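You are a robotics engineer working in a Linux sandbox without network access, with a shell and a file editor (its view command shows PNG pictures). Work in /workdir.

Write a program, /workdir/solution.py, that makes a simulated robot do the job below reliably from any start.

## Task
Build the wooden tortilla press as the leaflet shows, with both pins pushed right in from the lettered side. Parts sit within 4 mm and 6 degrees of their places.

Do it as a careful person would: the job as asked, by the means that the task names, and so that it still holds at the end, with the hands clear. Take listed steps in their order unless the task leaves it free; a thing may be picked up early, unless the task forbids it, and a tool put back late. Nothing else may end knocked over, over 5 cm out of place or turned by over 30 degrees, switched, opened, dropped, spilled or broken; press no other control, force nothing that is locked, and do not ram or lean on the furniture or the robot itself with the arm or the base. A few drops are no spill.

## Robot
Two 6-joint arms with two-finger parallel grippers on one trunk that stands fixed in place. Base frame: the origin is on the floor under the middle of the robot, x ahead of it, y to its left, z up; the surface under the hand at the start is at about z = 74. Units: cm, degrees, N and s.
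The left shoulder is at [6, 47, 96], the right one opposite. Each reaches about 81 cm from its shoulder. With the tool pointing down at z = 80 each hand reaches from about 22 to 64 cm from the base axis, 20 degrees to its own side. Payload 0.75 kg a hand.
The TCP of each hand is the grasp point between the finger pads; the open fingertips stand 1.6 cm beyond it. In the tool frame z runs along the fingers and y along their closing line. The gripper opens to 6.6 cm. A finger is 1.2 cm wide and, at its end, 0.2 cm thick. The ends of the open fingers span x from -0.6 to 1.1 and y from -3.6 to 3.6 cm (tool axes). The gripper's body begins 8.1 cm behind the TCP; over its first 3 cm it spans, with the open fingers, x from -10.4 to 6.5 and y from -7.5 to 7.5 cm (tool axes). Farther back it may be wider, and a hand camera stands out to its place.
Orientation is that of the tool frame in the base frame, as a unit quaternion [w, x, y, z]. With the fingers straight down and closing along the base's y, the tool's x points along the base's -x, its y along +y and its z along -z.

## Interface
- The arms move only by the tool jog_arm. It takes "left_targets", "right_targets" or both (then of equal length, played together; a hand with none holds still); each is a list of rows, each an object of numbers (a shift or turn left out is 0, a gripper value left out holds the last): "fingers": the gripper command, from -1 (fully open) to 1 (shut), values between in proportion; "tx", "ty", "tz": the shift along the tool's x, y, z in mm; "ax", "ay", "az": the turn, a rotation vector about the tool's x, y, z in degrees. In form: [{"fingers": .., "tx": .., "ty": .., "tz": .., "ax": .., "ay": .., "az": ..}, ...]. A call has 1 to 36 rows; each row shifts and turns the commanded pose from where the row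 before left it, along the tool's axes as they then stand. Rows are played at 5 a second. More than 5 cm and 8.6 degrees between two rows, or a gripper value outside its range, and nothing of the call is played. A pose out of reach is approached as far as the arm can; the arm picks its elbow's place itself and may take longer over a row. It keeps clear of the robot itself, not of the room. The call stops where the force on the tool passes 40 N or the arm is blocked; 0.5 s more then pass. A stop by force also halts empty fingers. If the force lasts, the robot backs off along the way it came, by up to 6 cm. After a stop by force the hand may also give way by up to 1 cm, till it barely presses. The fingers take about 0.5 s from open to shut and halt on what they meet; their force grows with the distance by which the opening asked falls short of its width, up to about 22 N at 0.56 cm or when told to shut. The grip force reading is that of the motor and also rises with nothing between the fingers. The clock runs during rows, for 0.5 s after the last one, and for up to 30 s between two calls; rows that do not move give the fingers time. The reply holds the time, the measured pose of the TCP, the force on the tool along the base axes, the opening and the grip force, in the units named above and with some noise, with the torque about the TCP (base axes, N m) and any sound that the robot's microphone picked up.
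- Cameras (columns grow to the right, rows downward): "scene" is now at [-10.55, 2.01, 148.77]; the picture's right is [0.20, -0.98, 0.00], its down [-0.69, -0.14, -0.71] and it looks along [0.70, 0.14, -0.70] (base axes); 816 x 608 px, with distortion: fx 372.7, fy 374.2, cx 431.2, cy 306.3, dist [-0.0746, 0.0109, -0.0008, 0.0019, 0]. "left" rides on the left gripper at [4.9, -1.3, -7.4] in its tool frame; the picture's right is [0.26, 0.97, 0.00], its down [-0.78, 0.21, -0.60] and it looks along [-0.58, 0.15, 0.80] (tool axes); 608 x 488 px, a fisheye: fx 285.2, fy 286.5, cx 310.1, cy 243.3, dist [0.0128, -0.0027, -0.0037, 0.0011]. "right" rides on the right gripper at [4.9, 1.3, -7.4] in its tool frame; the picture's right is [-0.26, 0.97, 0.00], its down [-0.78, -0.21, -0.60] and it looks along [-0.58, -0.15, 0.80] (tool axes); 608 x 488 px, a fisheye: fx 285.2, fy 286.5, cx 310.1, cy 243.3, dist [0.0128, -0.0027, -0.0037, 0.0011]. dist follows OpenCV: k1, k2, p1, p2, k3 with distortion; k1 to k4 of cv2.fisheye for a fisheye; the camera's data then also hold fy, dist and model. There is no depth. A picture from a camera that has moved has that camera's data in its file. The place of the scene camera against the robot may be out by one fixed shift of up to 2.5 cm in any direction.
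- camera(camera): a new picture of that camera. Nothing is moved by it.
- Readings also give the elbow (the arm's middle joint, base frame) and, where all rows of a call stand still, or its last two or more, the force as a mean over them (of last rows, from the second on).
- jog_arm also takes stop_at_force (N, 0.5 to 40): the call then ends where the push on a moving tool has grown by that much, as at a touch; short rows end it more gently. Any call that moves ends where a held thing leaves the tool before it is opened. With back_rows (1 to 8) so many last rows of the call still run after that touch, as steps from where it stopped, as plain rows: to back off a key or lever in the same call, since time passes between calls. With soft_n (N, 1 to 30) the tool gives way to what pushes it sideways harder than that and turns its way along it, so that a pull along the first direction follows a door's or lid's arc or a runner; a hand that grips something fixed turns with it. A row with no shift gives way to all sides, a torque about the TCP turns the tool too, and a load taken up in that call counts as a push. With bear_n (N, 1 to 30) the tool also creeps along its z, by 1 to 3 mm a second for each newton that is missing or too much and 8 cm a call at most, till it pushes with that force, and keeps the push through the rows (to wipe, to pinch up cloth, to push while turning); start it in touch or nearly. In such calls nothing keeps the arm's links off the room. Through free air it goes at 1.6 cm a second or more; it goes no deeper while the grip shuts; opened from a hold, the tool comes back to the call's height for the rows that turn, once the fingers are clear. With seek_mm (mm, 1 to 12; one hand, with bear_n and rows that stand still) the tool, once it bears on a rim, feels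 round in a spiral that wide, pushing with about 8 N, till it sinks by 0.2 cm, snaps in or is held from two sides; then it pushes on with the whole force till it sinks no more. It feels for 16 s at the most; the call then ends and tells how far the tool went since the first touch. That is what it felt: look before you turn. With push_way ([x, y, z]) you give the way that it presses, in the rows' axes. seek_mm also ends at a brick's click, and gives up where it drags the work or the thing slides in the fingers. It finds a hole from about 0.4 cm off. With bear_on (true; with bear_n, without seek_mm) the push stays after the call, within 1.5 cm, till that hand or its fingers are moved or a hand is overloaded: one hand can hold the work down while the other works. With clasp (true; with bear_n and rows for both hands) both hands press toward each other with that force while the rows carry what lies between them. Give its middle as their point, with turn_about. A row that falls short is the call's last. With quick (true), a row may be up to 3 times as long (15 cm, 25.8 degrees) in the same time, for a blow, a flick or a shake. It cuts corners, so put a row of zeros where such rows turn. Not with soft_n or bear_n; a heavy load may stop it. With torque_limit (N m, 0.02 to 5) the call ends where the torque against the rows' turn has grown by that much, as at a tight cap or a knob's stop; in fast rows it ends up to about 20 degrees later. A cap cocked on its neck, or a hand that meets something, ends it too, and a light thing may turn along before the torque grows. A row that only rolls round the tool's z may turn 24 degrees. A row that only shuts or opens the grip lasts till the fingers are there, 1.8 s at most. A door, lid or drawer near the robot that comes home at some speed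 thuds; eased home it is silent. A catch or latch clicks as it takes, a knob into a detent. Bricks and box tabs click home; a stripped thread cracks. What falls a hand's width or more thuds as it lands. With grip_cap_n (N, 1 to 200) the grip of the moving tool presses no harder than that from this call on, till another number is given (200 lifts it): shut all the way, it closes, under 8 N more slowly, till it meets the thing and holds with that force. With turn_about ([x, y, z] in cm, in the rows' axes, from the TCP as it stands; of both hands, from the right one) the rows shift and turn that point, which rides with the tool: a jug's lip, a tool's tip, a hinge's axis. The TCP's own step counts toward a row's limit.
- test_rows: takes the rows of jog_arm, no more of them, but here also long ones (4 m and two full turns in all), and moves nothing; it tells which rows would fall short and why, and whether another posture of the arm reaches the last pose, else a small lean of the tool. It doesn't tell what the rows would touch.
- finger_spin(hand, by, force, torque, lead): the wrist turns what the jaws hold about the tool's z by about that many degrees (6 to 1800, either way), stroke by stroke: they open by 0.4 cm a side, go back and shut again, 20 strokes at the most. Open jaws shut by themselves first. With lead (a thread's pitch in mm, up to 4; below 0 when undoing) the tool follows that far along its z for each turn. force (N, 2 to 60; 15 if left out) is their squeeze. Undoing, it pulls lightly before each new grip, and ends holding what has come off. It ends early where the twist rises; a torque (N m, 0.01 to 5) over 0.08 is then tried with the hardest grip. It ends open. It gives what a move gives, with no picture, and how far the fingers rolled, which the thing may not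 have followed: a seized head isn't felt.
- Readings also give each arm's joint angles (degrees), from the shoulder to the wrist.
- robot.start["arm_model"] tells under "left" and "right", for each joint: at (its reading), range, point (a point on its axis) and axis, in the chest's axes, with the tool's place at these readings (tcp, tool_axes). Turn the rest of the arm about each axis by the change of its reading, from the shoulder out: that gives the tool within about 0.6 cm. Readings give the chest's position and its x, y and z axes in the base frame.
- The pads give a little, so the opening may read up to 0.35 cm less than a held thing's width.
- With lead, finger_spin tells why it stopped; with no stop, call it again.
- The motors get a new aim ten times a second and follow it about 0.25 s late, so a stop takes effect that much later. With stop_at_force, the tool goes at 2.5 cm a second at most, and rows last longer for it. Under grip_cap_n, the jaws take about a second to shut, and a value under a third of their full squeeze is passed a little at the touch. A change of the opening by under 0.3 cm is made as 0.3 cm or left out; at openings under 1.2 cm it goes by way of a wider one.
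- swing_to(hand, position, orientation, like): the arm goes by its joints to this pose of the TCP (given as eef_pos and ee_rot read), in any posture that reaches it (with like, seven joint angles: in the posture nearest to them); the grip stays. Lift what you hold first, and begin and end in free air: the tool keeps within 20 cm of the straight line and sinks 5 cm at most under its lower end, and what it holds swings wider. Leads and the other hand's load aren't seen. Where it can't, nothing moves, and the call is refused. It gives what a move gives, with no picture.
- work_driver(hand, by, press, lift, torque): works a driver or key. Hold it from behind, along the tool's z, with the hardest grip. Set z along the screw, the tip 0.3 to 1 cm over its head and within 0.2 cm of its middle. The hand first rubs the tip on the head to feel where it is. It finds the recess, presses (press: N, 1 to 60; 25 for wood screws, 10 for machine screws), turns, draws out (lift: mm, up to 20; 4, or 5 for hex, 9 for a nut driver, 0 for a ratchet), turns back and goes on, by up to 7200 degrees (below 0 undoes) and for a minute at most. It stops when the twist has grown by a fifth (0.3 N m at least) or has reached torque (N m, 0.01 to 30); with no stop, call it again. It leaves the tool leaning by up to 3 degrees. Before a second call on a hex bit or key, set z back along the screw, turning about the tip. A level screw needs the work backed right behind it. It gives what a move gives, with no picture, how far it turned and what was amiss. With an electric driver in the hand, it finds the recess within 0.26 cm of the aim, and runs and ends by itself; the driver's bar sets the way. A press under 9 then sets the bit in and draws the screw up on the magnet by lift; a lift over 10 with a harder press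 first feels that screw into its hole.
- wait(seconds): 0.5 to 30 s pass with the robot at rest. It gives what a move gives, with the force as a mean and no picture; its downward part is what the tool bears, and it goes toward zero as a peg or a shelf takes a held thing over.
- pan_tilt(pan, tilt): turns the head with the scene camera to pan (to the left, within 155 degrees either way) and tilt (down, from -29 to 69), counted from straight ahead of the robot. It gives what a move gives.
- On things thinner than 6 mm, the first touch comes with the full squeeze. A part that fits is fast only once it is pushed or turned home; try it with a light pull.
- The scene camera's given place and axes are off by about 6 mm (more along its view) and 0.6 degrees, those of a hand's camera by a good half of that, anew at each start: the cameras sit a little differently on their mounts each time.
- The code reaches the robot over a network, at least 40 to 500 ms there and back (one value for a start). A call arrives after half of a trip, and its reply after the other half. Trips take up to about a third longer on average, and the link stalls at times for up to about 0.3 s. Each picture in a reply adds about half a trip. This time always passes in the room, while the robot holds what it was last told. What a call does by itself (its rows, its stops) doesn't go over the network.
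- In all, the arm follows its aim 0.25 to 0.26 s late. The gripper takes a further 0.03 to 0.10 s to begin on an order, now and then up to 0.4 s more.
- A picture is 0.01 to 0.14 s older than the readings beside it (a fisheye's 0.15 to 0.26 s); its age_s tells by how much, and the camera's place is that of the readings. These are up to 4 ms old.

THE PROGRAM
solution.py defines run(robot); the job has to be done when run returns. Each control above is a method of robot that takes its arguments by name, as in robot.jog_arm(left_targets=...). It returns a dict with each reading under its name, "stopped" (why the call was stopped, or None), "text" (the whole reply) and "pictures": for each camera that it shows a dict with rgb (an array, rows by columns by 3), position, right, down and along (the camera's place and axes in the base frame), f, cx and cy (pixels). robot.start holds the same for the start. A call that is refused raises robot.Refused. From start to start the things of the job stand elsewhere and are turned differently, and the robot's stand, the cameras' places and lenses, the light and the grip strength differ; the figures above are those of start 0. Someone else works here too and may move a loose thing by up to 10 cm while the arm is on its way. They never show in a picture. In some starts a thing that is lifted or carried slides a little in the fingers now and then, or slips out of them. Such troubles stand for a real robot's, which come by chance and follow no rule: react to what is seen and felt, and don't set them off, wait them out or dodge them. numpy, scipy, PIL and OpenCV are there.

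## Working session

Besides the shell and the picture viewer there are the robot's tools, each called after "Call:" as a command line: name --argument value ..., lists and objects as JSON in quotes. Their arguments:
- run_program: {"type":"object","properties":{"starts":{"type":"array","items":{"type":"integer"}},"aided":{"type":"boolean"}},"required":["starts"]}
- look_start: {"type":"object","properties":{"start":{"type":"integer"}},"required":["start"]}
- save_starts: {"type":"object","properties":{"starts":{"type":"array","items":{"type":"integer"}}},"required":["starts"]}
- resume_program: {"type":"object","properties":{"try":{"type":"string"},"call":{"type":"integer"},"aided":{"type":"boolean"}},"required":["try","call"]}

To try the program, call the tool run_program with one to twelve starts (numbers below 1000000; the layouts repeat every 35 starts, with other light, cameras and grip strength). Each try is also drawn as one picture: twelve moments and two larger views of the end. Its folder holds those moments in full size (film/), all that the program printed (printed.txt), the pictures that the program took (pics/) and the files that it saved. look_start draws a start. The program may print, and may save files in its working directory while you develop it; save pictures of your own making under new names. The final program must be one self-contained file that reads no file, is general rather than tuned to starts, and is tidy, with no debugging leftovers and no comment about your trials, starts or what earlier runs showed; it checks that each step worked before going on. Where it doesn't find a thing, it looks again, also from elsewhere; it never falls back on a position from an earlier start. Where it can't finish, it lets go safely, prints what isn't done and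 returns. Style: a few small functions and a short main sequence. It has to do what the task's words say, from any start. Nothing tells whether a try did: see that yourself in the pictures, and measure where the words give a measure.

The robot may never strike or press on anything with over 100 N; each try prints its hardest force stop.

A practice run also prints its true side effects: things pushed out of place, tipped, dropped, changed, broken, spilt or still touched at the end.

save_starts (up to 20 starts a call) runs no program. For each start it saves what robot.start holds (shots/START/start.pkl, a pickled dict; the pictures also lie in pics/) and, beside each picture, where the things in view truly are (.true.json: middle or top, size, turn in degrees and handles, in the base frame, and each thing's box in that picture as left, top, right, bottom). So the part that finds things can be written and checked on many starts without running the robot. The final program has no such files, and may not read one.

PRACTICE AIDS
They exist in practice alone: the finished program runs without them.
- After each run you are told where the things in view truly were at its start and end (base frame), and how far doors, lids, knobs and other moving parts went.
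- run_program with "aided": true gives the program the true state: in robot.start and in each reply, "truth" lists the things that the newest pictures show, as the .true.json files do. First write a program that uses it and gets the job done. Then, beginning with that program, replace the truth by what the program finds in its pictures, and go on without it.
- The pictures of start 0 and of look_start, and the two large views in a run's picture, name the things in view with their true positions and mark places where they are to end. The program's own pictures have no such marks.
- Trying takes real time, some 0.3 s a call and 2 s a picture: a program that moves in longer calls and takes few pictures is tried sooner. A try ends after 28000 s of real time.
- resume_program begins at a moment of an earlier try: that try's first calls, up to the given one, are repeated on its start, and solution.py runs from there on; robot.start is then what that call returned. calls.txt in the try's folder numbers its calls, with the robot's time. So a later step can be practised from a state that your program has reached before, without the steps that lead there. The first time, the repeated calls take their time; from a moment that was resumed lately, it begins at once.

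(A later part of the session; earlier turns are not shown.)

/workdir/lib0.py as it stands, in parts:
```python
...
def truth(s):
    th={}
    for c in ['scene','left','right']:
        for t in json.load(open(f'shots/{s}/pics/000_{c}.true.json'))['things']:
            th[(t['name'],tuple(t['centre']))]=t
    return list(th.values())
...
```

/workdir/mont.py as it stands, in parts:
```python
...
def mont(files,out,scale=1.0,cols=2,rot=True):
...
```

```bash
cd /workdir; ls; cat vis.py; cat kin.py
```

```text
__pycache__
cal4.pkl
calib.py
err8.pkl
kin.py
lay.py
lib0.py
mont.py
pics
runs
shots
solution.py
start0
t1.py
t2.py
t3.py
t4.py
t5.py
t6.py
t7.py
t8.py
v
vis.py
import numpy as np, cv2
from scipy.spatial.transform import Rotation
def unit(v): return v/(np.linalg.norm(v,axis=-1,keepdims=True)+1e-12)
def pose(at=(0,0,0),turn=(0,0,0)):
    T=np.eye(4); T[:3,:3]=Rotation.from_rotvec(turn,degrees=True).as_matrix(); T[:3,3]=at; return T
def flat(x,y,yaw,z=74.): return pose((x,y,z),(0,0,yaw))
def inv(T):
    U=np.eye(4); U[:3,:3]=T[:3,:3].T; U[:3,3]=-T[:3,:3].T@T[:3,3]; return U
def put(T,P): return np.asarray(P,float)@T[:3,:3].T+T[:3,3]
def six(T): return np.r_[T[:3,3],Rotation.from_matrix(T[:3,:3]).as_rotvec(degrees=True)]
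def loft(x0,x1,p0,p1=None):
    p1=p0 if p1 is None else p1
    return np.array([[(x0,*q) for q in p0],[(x1,*q) for q in p1]],float)
def box(x0,x1,y0,y1,z0,z1): return loft(x0,x1,[(y0,z0),(y1,z0),(y1,z1),(y0,z1)])
def disc(r,y=0,z=0,n=20):
    a=np.arange(n)*2*np.pi/n; return np.c_[y+r*np.cos(a),z+r*np.sin(a)]
def bore(x,z,r,y):
    return [(np.array([(x+a,s*y,z+b) for a,b in disc(r,n=16)]),np.array([0,s,0.])) for s in(-1,1)]
class Shape:
    def __init__(s,pieces,rims=(),bevel=0.0,step=0.35,like=None):
        s.pieces=pieces; s.bevel=bevel
        s.planes=np.zeros((len(pieces),max(p.shape[1] for p in pieces)+2,4)); s.planes[...,3]=-1
        E=[]
        for k,(A,B) in enumerate(pieces):
            n=len(A); mid=(A+B).mean(0)/2; A2,B2=np.roll(A,-1,0),np.roll(B,-1,0)
            N=unit(np.vstack([np.cross(A2-A,B-A),np.cross(A[1]-A[0],A[2]-A[0]),np.cross(B[1]-B[0],B[2]-B[0])]))
            on=np.vstack([A,A[:1],B[:1]]); N*=np.sign(((on-mid)*N).sum(1))[:,None]
            s.planes[k,:n+2]=np.c_[N,-(N*on).sum(1)]
            for i in range(n): E+=[(A[i],A2[i],N[i],N[n],0),(B[i],B2[i],N[i],N[n+1],0),(A[i],B[i],N[i-1],N[i],n>8)]
        for C,nrm in rims:
            E+=[(a,b,nrm,nrm,2) for a,b in zip(C,np.roll(C,-1,0))]
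        a,b,n1,n2,kind=(np.array(v) for v in zip(*E))
        if like is None:
            cnt=np.maximum(1,np.round(np.linalg.norm(b-a,axis=1)/step)).astype(int)
            s.edge=np.repeat(np.arange(len(E)),cnt); s.frac=np.concatenate([(np.arange(c)+.5)/c for c in cnt])
            e=s.edge; P=a[e]+(b-a)[e]*s.frac[:,None]; u=n1[e]; v=np.cross(unit(b-a)[e],u)
            ang=(np.arange(24)+.5)*np.pi/12
            fill=np.mean([s.inside(P+0.02*(np.cos(t)*u+np.sin(t)*v)) for t in ang],0)
            keep=(kind[e]==2)|np.where(kind[e]==1,fill<0.55,(abs(fill-.5)>0.1)&(fill<0.9))
            s.edge,s.frac,s.hollow=e[keep],s.frac[keep],fill[keep]>0.55
        else: s.edge,s.frac,s.hollow=like.edge,like.frac,like.hollow
        e=s.edge
        s.pts=a[e]+(b-a)[e]*s.frac[:,None]; s.tan=unit(b-a)[e]; s.n1=n1[e]; s.n2=n2[e]; s.kind=kind[e]
        V=np.concatenate([p.reshape(-1,3) for p in pieces]); s.mid=(V.min(0)+V.max(0))/2; s.verts=V
    def inside(s,P): return ((s.planes[...,:3]@P.T+s.planes[...,3:]).max(1)<0).any(0)
    def hides(s,eye,P,slack=0.02):
        D=P-eye; den=s.planes[...,:3]@D.T; num=-(s.planes[...,:3]@eye+s.planes[...,3]+slack)[...,None]
        t=num/np.where(abs(den)<1e-9,1e-9,den)
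        t0=np.where(den<=-1e-9,t,0).max(1); t1=np.where(den>-1e-9,t,1).min(1)
        return (np.maximum(t0,0)<np.minimum(t1,1)).any(0)
    def seen(s,eye):
        d=unit(eye-s.pts); f1=(s.n1*d).sum(1); f2=(s.n2*d).sum(1)
        sil=(f1*f2<0)&~s.hollow
        ok=np.where(s.kind==1,sil,np.maximum(f1,f2)>0.12)|s.hollow&(s.kind==0)
        m=unit(np.cross(s.tan,d)); m*=np.where(((s.n1+s.n2)*m).sum(1)<0,-1,1)[:,None]
        c=(s.n1+s.n2)/(1+(s.n1*s.n2).sum(1))[:,None]
        r=np.where((s.kind==0)&~s.hollow,s.bevel,0)[:,None]
        P=s.pts+r*(np.where(sil[:,None],m,unit(c))-c)
        return ok,P,m,sil
def to_px(pic,Q):
    d=pic['dist']
    if pic['model']=='fisheye':
        r=np.hypot(Q[...,0],Q[...,1])+1e-9; t=np.arctan2(r,Q[...,2]); t2=t*t
        k=t*(1+t2*(d[0]+t2*(d[1]+t2*(d[2]+t2*d[3]))))/r; x,y=Q[...,0]*k,Q[...,1]*k
    else:
        u=Q[...,0]/Q[...,2];v=Q[...,1]/Q[...,2];r2=u*u+v*v;k=1+r2*(d[0]+r2*(d[1]+r2*d[4]))
        x,y=u*k+2*d[2]*u*v+d[3]*(r2+2*u*u),v*k+d[2]*(r2+2*v*v)+2*d[3]*u*v
    return np.stack([x*pic['f']+pic['cx'],y*pic['fy']+pic['cy']],-1)
def cam_pose(pic):
    T=np.eye(4); T[:3,:3]=Rotation.from_matrix(np.array([pic['right'],pic['down'],pic['along']]).T).as_matrix(); T[:3,3]=pic['position']; return T
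def tool_pose(r,h):
    T=np.eye(4); T[:3,:3]=Rotation.from_quat(np.roll(r[h+'_ee_rot'],-1)).as_matrix(); T[:3,3]=r[h+'_eef_pos']; return T
def sample(img,uv): return cv2.remap(img,uv[...,0].astype(np.float32),uv[...,1].astype(np.float32),cv2.INTER_LINEAR,borderMode=cv2.BORDER_REPLICATE)
OPP=np.array([[1/3,1/3,1/3],[2,-2,0],[0,2,-2]],np.float32)
def prep(pic):
    if 'opp' not in pic:
        pic['opp']=cv2.GaussianBlur(pic['rgb'].astype(np.float32),(0,0),0.6)@OPP.T
    return pic
def fingers(w):
    out=[]
    for s in(-1,1):
        L=lambda z,x0,x1,t:[(x0,s*w/2,z),(x1,s*w/2,z),(x1,s*(w/2+t),z),(x0,s*(w/2+t),z)]
        out+=[np.array([L(1.6,-.6,.6,.25),L(-4.,-1.5,2.2,3.6)]),np.array([L(-4.,-1.5,2.2,3.6),L(-8,-2,2.2,3.6)])]
    return Shape(out)
def edges_of(pic,shape,T,others=()):
    eye=inv(T)[:3,3]; ok,P,m,sil=shape.seen(eye)
    idx=np.flatnonzero(ok); idx=idx[~shape.hides(eye,shape.pts[idx])]
    Q=put(T,P[idx]); M=m[idx]@T[:3,:3].T
    uv=to_px(pic,Q); h,w=pic['rgb'].shape[:2]
    good=(uv>4).all(1)&(uv<(w-5,h-5)).all(1)&(Q[:,2]>0.5*np.linalg.norm(Q,axis=1))
    for sh,U in others:
        Ui=inv(U); good&=~sh.hides(Ui[:3,3],put(Ui,Q),-0.1)
    idx,Q,M,uv=idx[good],Q[good],M[good],uv[good]
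    t=unit(to_px(pic,Q+0.01*shape.tan[idx]@T[:3,:3].T)-uv); n=t[:,::-1]*(1,-1)
    n*=np.sign(((to_px(pic,Q+0.01*M)-uv)*n).sum(1))[:,None]
    return idx,Q,uv,n,sil[idx]
def profile(pic,uv,n,reach):
    s=np.arange(-reach-1,reach+1.01,0.5); t=n[:,::-1]*(1,-1)
    line=uv[:,None]+s[:,None]*n[:,None]
    I=sum(sample(pic['opp'],line+k*t[:,None]) for k in(-1.2,0,1.2))/3
    D=I[:,2:]-I[:,:-2]; g=np.linalg.norm(D,axis=2)
    a,b,c=g[:,:-2],g[:,1:-1],g[:,2:]
    peak=(b>a)&(b>=c)
    off=s[2:-2]+0.25*np.clip((a-c)/(a-2*b+c-1e-6),-1,1)
    rel=b/(I[:,2:-2,0]*0.15+4)
    return off,np.where(peak,np.clip(rel-0.15,0,1.0)**1.5,0)
def jac(pic,Q,n,C):
    # pixels along n per cm / degree of a move of frame C (camera axes)
    G=np.stack([((to_px(pic,Q+1e-3*e)-to_px(pic,Q-1e-3*e))*n).sum(1)/2e-3 for e in np.eye(3)],1)
    return np.c_[G@C[:3,:3],np.radians(np.cross(Q-C[:3,3],G)@C[:3,:3])]
def refine(pic,shape,T,sigma,others=(),spreads=(6,4,2.5,1.5,1,0.8),C=None):
    prep(pic); K=pose(shape.mid) if C is None else inv(T)@C; C0=T@K; W0=np.diag(1/np.square(sigma))
    for sp in spreads:
        idx,Q,uv,n,sil=edges_of(pic,shape,T,others)
        if len(idx)<8: return T,0,None
        off,g=profile(pic,uv,n,int(2.5*sp+1)); J=jac(pic,Q,n,T@K); e0=six(inv(C0)@T@K); x=np.zeros(6)
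        for _ in range(5):
            r=off-(J@x)[:,None]; p=g*np.exp(-0.5*(r/sp)**2); p/=p.sum(1,keepdims=True)+0.05
            w=p.sum(1)/sp**2/2; H=J.T@(J*w[:,None])+W0
            x+=np.linalg.solve(H,J.T@(p*r).sum(1)/sp**2/2-W0@(e0+x))
        T=T@K@pose(x[:3],x[3:])@inv(K)
    return T,p.sum(1).mean(),np.sqrt(np.diag(np.linalg.inv(H)))
def draw(pic,items,scale=2,crop=True,others=()):
    im=cv2.resize((255*(pic['rgb'][...,::-1]/255.)**0.75).astype(np.uint8),None,fx=scale,fy=scale,interpolation=cv2.INTER_CUBIC); U=[]
    for sh,T in items:
        uv=edges_of(pic,sh,T,[o for o in list(others)+list(items) if o[1] is not T])[2]; U.append(uv)
        for p in (uv+.5)*scale-.5: cv2.circle(im,(int(round(p[0]*8)),int(round(p[1]*8))),6,(0,255,0),-1,cv2.LINE_AA,3)
    U=np.vstack(U)
    if crop and len(U):
        a=np.maximum(U.min(0)-15,0)*scale;b=(U.max(0)+15)*scale; im=im[int(a[1]):int(b[1]),int(a[0]):int(b[0])]
    return np.ascontiguousarray(im[::-1,::-1] if pic['model']=='fisheye' else im)
PAR=dict(base=dict(H=2.8,sd=3.8,sy=3.15,wt=2.4,wb=3.4,fz=1.2,bev=0.0),
 post=dict(lx=3.2,ly=2.2,fw=3.2,fh=1.6,hz=2.0,hr=0.69,bev=0.04),
 plate=dict(sx=16.,sy=16.,sh=2.2,rw=3.9,r0=-11.4,r1=6.,hx=-9.8,hz=3.7,hr=0.69,bev=0.12),
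 lever=dict(x1=-5.8,hr=0.69,hx=11.35,hz=1.3,r=1.14,w=3.9,bev=0.03),
 pin=dict(hl=2.3,r=0.6,tl=0.7,tr=0.28,hr=1.1,bev=0.03))
def make(name,p=None,like=None):
    p=p or PAR[{'short':'post','tall':'post'}.get(name,name)]; g=type('P',(),p); rims=[]
    if name=='base':
        x=12-g.sd; pcs=[box(-12,12,-8.5,8.5,0,g.fz),box(-x,x,-8.5,8.5,g.fz,g.H)]
        for x0,x1 in((-12,-x),(x,12)):
            pcs.append(loft(x0,x1,[(-g.sy+g.wb/2,g.fz),(g.sy-g.wb/2,g.fz),(g.sy-g.wt/2,g.H),(-g.sy+g.wt/2,g.H)]))
            pcs+=[loft(x0,x1,[(s*(g.sy+g.wb/2),g.fz),(s*8.5,g.fz),(s*8.5,g.H),(s*(g.sy+g.wt/2),g.H)]) for s in(-1,1)]
    elif name in('short','tall'):
        H=7.3 if name=='short' else 10.1
        pcs=[loft(-g.lx/2,g.lx/2,[(-g.fw/2,0),(g.fw/2,0),(g.ly/2,g.fh),(-g.ly/2,g.fh)]),box(-g.lx/2,g.lx/2,-g.ly/2,g.ly/2,g.fh,H)]
        rims=bore(0,H-g.hz,g.hr,g.ly/2)
    elif name=='plate':
        pcs=[box(-g.sx/2,g.sx/2,-g.sy/2,g.sy/2,0,g.sh),box(g.r0,g.r1,-g.rw/2,g.rw/2,g.sh,5.2)]; rims=bore(g.hx,g.hz,g.hr,g.rw/2)
    elif name=='lever':
        pcs=[box(g.x1,12.95,-g.w/2,g.w/2,0,2.6),loft(-12.95,g.x1,disc(g.r,0,1.3))]; rims=bore(g.hx,g.hz,g.hr,g.w/2)
    elif name=='pin':
        L=11.3-g.hl
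        pcs=[loft(-g.hl,-g.hl+.25,disc(g.hr-.25),disc(g.hr)),loft(-g.hl+.25,0,disc(g.hr)),loft(0,L-g.tl,disc(g.r)),loft(L-g.tl,L,disc(g.r),disc(g.tr))]
    return Shape(pcs,rims,g.bev,like=like)
from vis import *
UPPER,FORE,HAND,BEND=30.59,30.0,19.97,11.31
SIDE={'left':1,'right':-1}
def rot(ax,deg): return Rotation.from_euler(ax,deg,degrees=True).as_matrix()
# q: heading, shoulder, elbow, roll, pitch, spin
def fk(h,q):
    a=np.radians(q[1]+BEND); b=np.radians(q[1]+q[2]); H=rot('z',q[0])
    w=np.array([6,47*SIDE[h],96.])+H@np.array([UPPER*np.sin(a)+FORE*np.sin(b),0,UPPER*np.cos(a)+FORE*np.cos(b)])
    T=np.eye(4); T[:3,:3]=H@rot('y',q[1]+q[2])@rot('ZYZ',q[3:]); T[:3,3]=w+HAND*T[:3,2]; return T
def ik(h,T):
    w=T[:3,3]-HAND*T[:3,2]-(6,47*SIDE[h],96.); r=np.hypot(w[0],w[1]); d=np.linalg.norm(w)
    q0=np.degrees(np.arctan2(w[1],w[0])); m=np.degrees(np.arctan2(r,w[2]))
    a=m-np.degrees(np.arccos(np.clip((UPPER**2+d*d-FORE**2)/(2*UPPER*d),-1,1))); b=m+np.degrees(np.arccos(np.clip((FORE**2+d*d-UPPER**2)/(2*FORE*d),-1,1)))
    e=Rotation.from_matrix((rot('z',q0)@rot('y',b)).T@T[:3,:3]).as_euler('ZYZ',degrees=True)
    return np.r_[q0,a-BEND,b-a+BEND,e]
```

```bash
cd /workdir; cat t4.py; cat lib0.py; cat mont.py; cat lay.py; cat solution.py
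```

```text
from vis import *
import pickle,time,itertools
from mont import mont
L=pickle.load(open('runs/005_start4/log.pkl','rb'))
SH={n:make(n) for n in['base','short','tall','plate','lever','pin']}
def true_pose(t):
    n=t['name']; x,y,z=t['centre']
    if 'base' in n: return 'base',flat(x,y,t['yaw'])
    if 'short' in n: return 'short',flat(x,y,t['yaw'])
    if 'tall' in n: return 'tall',flat(x,y,t['yaw'])
    if 'plate' in n: return 'plate',flat(x,y,t['yaw'])@pose((1.7,0,0))
    if 'lever' in n: return 'lever',flat(x,y,t['yaw'])
    if n=='wooden pin': return 'pin',flat(x,y,t['yaw']+90,z)@pose((-3.35,0,0))
    return None,None
def mount(h):
    s=1 if h=='left' else -1
    return cam_pose(dict(right=[0.2588*s,0.9659,0],down=[-0.7756,0.2078*s,-0.596],along=[-0.5757,0.1543*s,0.803],position=[4.9,-1.3*s,-7.4]))
if __name__=='__main__':
  F=fingers(6.6); out=[]; ims=[]
  want={1:'base',2:'base',3:'base',4:'base',5:'base',8:'short',9:'short',10:'short',11:'plate',12:'plate',13:'plate',14:'plate',15:'tall pin',16:'pin tall',17:'pin base',18:'tall pin',19:'tall',20:'tall pin',21:'lever',22:'lever',23:'lever',24:'lever'}
  for i,names in want.items():
    r=L[i]; h=list(r['pictures'])[0]; pic=r['pictures'][h]; C=cam_pose(pic); oth=[(F,inv(mount(h)))]
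    for t in r['truth']:
        n,W=true_pose(t)
        if n is None or n not in names: continue
        T0=inv(C)@W
        if np.linalg.norm(put(T0,SH[n].mid))>(24 if n not in('base','lever') else 32): continue
        best=None
        for a,b in itertools.product((-4.5,-3,-1.5,0,1.5,3,4.5),repeat=2):
            T,sc,sd=refine(pic,SH[n],pose(turn=(a,b,0))@T0,[.7,.7,.7,3,3,3],oth,spreads=(6,4,2.5,1.5))
            if best is None or sc>best[1]: best=T,sc,sd
        T,sc,sd=refine(pic,SH[n],best[0],[.7,.7,.7,3,3,3],oth,spreads=(2,1.5,1,1))
        Ct=W@inv(T); M=mount(h); e=six(inv(C@inv(M))@Ct@inv(M))
        print(i,h,n,'%.2f'%sc,'tool err',np.round(e,1))
        out.append((i,h,n,T)); im=draw(pic,[(SH[n],T)],2,others=oth); k=min(360/im.shape[1],300/im.shape[0]); im=cv2.resize(im,None,fx=k,fy=k,interpolation=cv2.INTER_AREA); cv2.putText(im,str(len(out)-1),(3,14),0,.5,(0,0,255),2); ims.append(im)
  pickle.dump(out,open('cal4.pkl','wb')); mont(ims,'v/a.png',1,5,False)
import json,pickle,numpy as np,cv2
def truth(s):
    th={}
    for c in ['scene','left','right']:
        for t in json.load(open(f'shots/{s}/pics/000_{c}.true.json'))['things']:
            th[(t['name'],tuple(t['centre']))]=t
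    return list(th.values())
def start(s): return pickle.load(open(f'shots/{s}/start.pkl','rb'))
def proj(pic,P):
    R=np.array([pic['right'],pic['down'],pic['along']]); Q=(np.asarray(P,float)-pic['position'])@R.T
    d=pic['dist']
    if pic['model']=='fisheye':
        r=np.hypot(Q[...,0],Q[...,1])+1e-9; t=np.arctan2(r,Q[...,2]); t2=t*t
        k=t*(1+t2*(d[0]+t2*(d[1]+t2*(d[2]+t2*d[3]))))/r
        return np.stack([Q[...,0]*k*pic['f']+pic['cx'],Q[...,1]*k*pic['fy']+pic['cy']],-1)
    x=Q[...,0]/Q[...,2];y=Q[...,1]/Q[...,2];r2=x*x+y*y;k=1+r2*(d[0]+r2*(d[1]+r2*d[4]))
    return np.stack([(x*k+2*d[2]*x*y+d[3]*(r2+2*x*x))*pic['f']+pic['cx'],(y*k+d[2]*(r2+2*y*y)+2*d[3]*x*y)*pic['fy']+pic['cy']],-1)
def topview(pic,z=74,k=2.0):
    X,Y=np.meshgrid(np.arange(105,5,-1/k),np.arange(80,-70,-1/k),indexing='ij')
    uv=proj(pic,np.stack([X,Y,0*X+z],-1)).astype(np.float32)
    return cv2.remap(np.ascontiguousarray(pic['rgb'][...,::-1]),uv[...,0],uv[...,1],cv2.INTER_LINEAR)
import sys,cv2,numpy as np
def mont(files,out,scale=1.0,cols=2,rot=True):
    ims=[]
    for f in files:
        im=cv2.imread(f) if isinstance(f,str) else f
        if rot and im.shape[1]==608: im=im[::-1,::-1]
        im=cv2.resize(im,None,fx=scale,fy=scale,interpolation=cv2.INTER_CUBIC)
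        if isinstance(f,str): cv2.putText(im,f.split('/')[-1],(5,18),0,0.6,(0,255,255),1)
        ims.append(im)
    h=max(i.shape[0] for i in ims); w=max(i.shape[1] for i in ims)
    rows=(len(ims)+cols-1)//cols
    M=np.zeros((rows*h,cols*w,3),np.uint8)
    for k,i in enumerate(ims): M[k//cols*h:k//cols*h+i.shape[0],k%cols*w:k%cols*w+i.shape[1]]=i
    cv2.imwrite(out,M)
if __name__=='__main__':
    mont(sys.argv[4:],sys.argv[1],float(sys.argv[2]),int(sys.argv[3]))
import json,glob,pickle
for s in range(35):
    th={}
    d=pickle.load(open(f'shots/{s}/start.pkl','rb'))
    allt=[]
    for c in ['scene','left','right']:
        for t in json.load(open(f'shots/{s}/pics/000_{c}.true.json'))['things']:
            k=(t['name'],tuple(t['centre']))
            if k not in th: th[k]=t
    print('---',s,d['left_eef_pos'],d['right_eef_pos'],d['head pan, tilt'],d['pictures']['scene']['position'],d['pictures']['scene']['rgb'].shape,d['pictures']['scene']['f'],d['pictures']['left']['f'], d['arm_model']['left']['point'][1],d['chest position'])
    print('   '+' | '.join(f"{t['name'].replace('wooden ','').replace('press ','')} {t['centre'][0]},{t['centre'][1]},{t['centre'][2]} y{t['yaw']:.0f} {t['size']}" for k,t in sorted(th.items())))
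import sys; sys.path.insert(0,'/workdir')
import pickle,time
from kin import *
LOG=[]
DOWN=np.diag([-1.,1,-1])
def quat(T): return [float(v) for v in np.roll(Rotation.from_matrix(T[:3,:3]).as_quat(),1)]
def down(x,y,z,yaw=0,pitch=0):
    T=np.eye(4); T[:3,:3]=rot('z',yaw)@rot('y',-pitch)@DOWN; T[:3,3]=x,y,z; return T
def row(A,B):
    v=six(inv(A)@B); return dict(zip(('tx','ty','tz','ax','ay','az'),map(float,v*(10,10,10,1,1,1))))
def run(robot):
    try: main(robot)
    finally: pickle.dump(LOG,open('log.pkl','wb'))
def main(robot):
    cmd={}
    def log(tag,h,r): LOG.append((tag,h,dict(cmd),r,time.time()))
    def swing(h,q):
        T=fk(h,q); r=robot.swing_to(hand=h,position=list(map(float,T[:3,3])),orientation=quat(T)); cmd[h]=q; log('swing',h,r)
    def go(h,q,tag,vel=1.,still=1):
        A,B=fk(h,cmd[h]),fk(h,q); d=six(inv(A)@B)
        n=int(np.ceil(max(np.linalg.norm(d[:3])/3.5,np.abs(q-cmd[h]).max()/6,np.linalg.norm(d[3:])/6.5)/vel))
        Ts=[fk(h,cmd[h]+(q-cmd[h])*s) for s in np.linspace(0,1,n+1)]
        rows=[row(a,b) for a,b in zip(Ts,Ts[1:])]+[{'tx':0}]*still; cmd[h]=q
        for i in range(0,len(rows),36): r=robot.jog_arm(**{h+'_targets':rows[i:i+36]})
        log(tag,h,r)
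    park={h:ik(h,down(30,55*SIDE[h],105)) for h in SIDE}
    for h in SIDE: swing(h,park[h])
    log('scene','scene',robot.camera(camera='scene'))
    rng=np.random.default_rng(int(abs(robot.start['left_eef_pos'][0])*100))
    b=np.array([t for t in robot.start['truth'] if 'base' in t['name']][0]['centre'])
    for h in SIDE:
        k=0
        while k<6:
            T=down(rng.uniform(26,52),SIDE[h]*rng.uniform(-3,32),rng.uniform(92,96),rng.uniform(-110,110),rng.uniform(-15,40))
            q=ik(h,T); v=put(inv(T),b)-(4.9,0,-7.4)
            if q[2]<30 or q[4]<25 or q[4]>110 or abs(q[3])>70 or abs(q[5])>140 or unit(v)@unit(np.array([-.2,0,1]))<(0.9 if k<4 else 0): continue
            k+=1
            go(h,q,'big')
            st=np.array([1.5,2.5,2,2,2,2])
            go(h,q-st,'big'); go(h,q+0.3*st,'up',0.3); go(h,q+0.45*st,'up+',0.3)
            if k<5: log('cam',h,robot.camera(camera=h))
            go(h,q-0.7*st,'dn',0.3); go(h,q-0.85*st,'dn+',0.3)
            if k<3: log('cam',h,robot.camera(camera=h))
        go(h,park[h],'big')
```

View /workdir/start0/pics/000_scene.png

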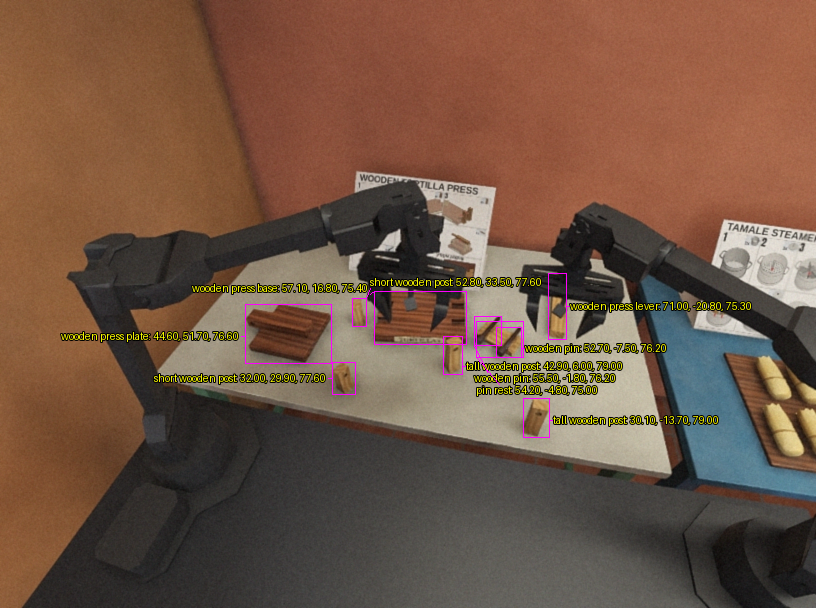

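```bash
cd /workdir; cat > top.py <<'E'
from lib0 import *
import sys
def rect(c,yaw,sx,sy):
    a=np.radians(yaw);R=np.array([[np.cos(a),-np.sin(a)],[np.sin(a),np.cos(a)]])
    return np.array([[-sx,-sy],[sx,-sy],[sx,sy],[-sx,sy]])/2@R.T+c[:2]
def drawlay(th,title,k=3.4):
    im=np.full((int(80*k),int(130*k),3),255,np.uint8)
    f=lambda P:np.round(np.c_[(68-P[:,1])*k,(95-P[:,0])*k]).astype(np.int32)
    for s in(1,-1):
        c=f(np.array([[6,47*s]]))[0]; cv2.circle(im,tuple(map(int,c)),int(58.5*k),(200,200,200),1); cv2.circle(im,tuple(map(int,c)),int(70*k),(230,230,230),1)
    for t in th:
        n=t['name']; c=np.array(t['centre'])
        col=(0,0,160) if 'base' in n else (0,140,255) if 'plate' in n else (255,0,0) if 'short' in n else (0,160,0) if 'tall' in n else (200,0,200) if 'lever' in n else (0,0,0)
        P=rect(c,t['yaw'],*t['size'][:2]); cv2.polylines(im,[f(P)],True,col,1,cv2.LINE_AA)
        if 'base' in n:
            cv2.polylines(im,[f(P[:2])],False,col,3); cv2.polylines(im,[f(P[[0,3]])],False,(255,0,0),2)
        if 'lever' in n: cv2.polylines(im,[f(P[[1,2]])],False,col,3)
        if 'plate' in n: cv2.polylines(im,[f(P[[0,3]])],False,col,3)
    cv2.putText(im,title,(4,16),0,.55,(0,0,0),2); cv2.rectangle(im,(0,0),(im.shape[1]-1,im.shape[0]-1),(0,0,0))
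    return im
if __name__=='__main__':
    from mont import mont
    mont([drawlay(truth(s),str(s)) for s in range(20)],'v/a.png',1,4,False)
    mont([drawlay(truth(s),str(s)) for s in range(20,35)],'v/b.png',1,4,False)
    for t in truth(0): print(t)
E
python3 top.py
```

```text
{'name': 'wooden press base', 'centre': [57.1, 16.8, 75.4], 'size': [24.0, 17.0, 2.8], 'yaw': -81.0, 'tilt': 0, 'foot_top_z': [74.0, 76.8], 'box': [458, 111, 584, 205]}
{'name': 'short wooden post', 'centre': [52.8, 33.5, 77.6], 'size': [3.2, 3.2, 7.3], 'yaw': -166.0, 'tilt': 0, 'foot_top_z': [74.0, 81.3], 'box': [575, 148, 616, 194]}
{'name': 'short wooden post', 'centre': [32.0, 29.9, 77.6], 'size': [3.2, 3.2, 7.3], 'yaw': 157.0, 'tilt': 0, 'foot_top_z': [74.0, 81.3], 'box': [549, 15, 608, 80]}
{'name': 'tall wooden post', 'centre': [42.9, 6.0, 79.0], 'size': [3.2, 3.2, 10.1], 'yaw': -49.0, 'tilt': 0, 'foot_top_z': [74.0, 84.1], 'box': [445, 116, 513, 176]}
{'name': 'tall wooden post', 'centre': [30.1, -13.7, 79.0], 'size': [3.2, 3.2, 10.1], 'yaw': -94.0, 'tilt': 0, 'foot_top_z': [74.0, 84.1], 'box': [269, 62, 312, 101]}
{'name': 'wooden press plate', 'centre': [44.6, 51.7, 76.6], 'size': [19.4, 16.0, 5.2], 'yaw': -92.0, 'tilt': 0, 'foot_top_z': [74.0, 79.2], 'box': [592, 87, 630, 165]}
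{'name': 'wooden press lever', 'centre': [71.0, -20.8, 75.3], 'size': [25.9, 3.9, 2.6], 'yaw': 176.0, 'tilt': 0, 'foot_top_z': [74.0, 76.6], 'box': [309, 255, 352, 348]}
{'name': 'wooden pin', 'centre': [55.5, -1.8, 76.2], 'size': [2.2, 2.2, 11.3], 'yaw': -116.0, 'tilt': 90, 'foot_top_z': [74.9, 77.5], 'box': [411, 232, 422, 254]}
{'name': 'wooden pin', 'centre': [52.7, -7.5, 76.2], 'size': [2.2, 2.2, 11.3], 'yaw': -116.0, 'tilt': 90, 'foot_top_z': [74.9, 77.5], 'box': [374, 182, 402, 251]}
{'name': 'pin rest', 'centre': [54.2, -4.8, 75.0], 'size': [11.0, 6.0, 2.1], 'yaw': -116.0, 'tilt': 0, 'foot_top_z': [74.0, 76.1], 'box': [365, 194, 418, 240]}
```

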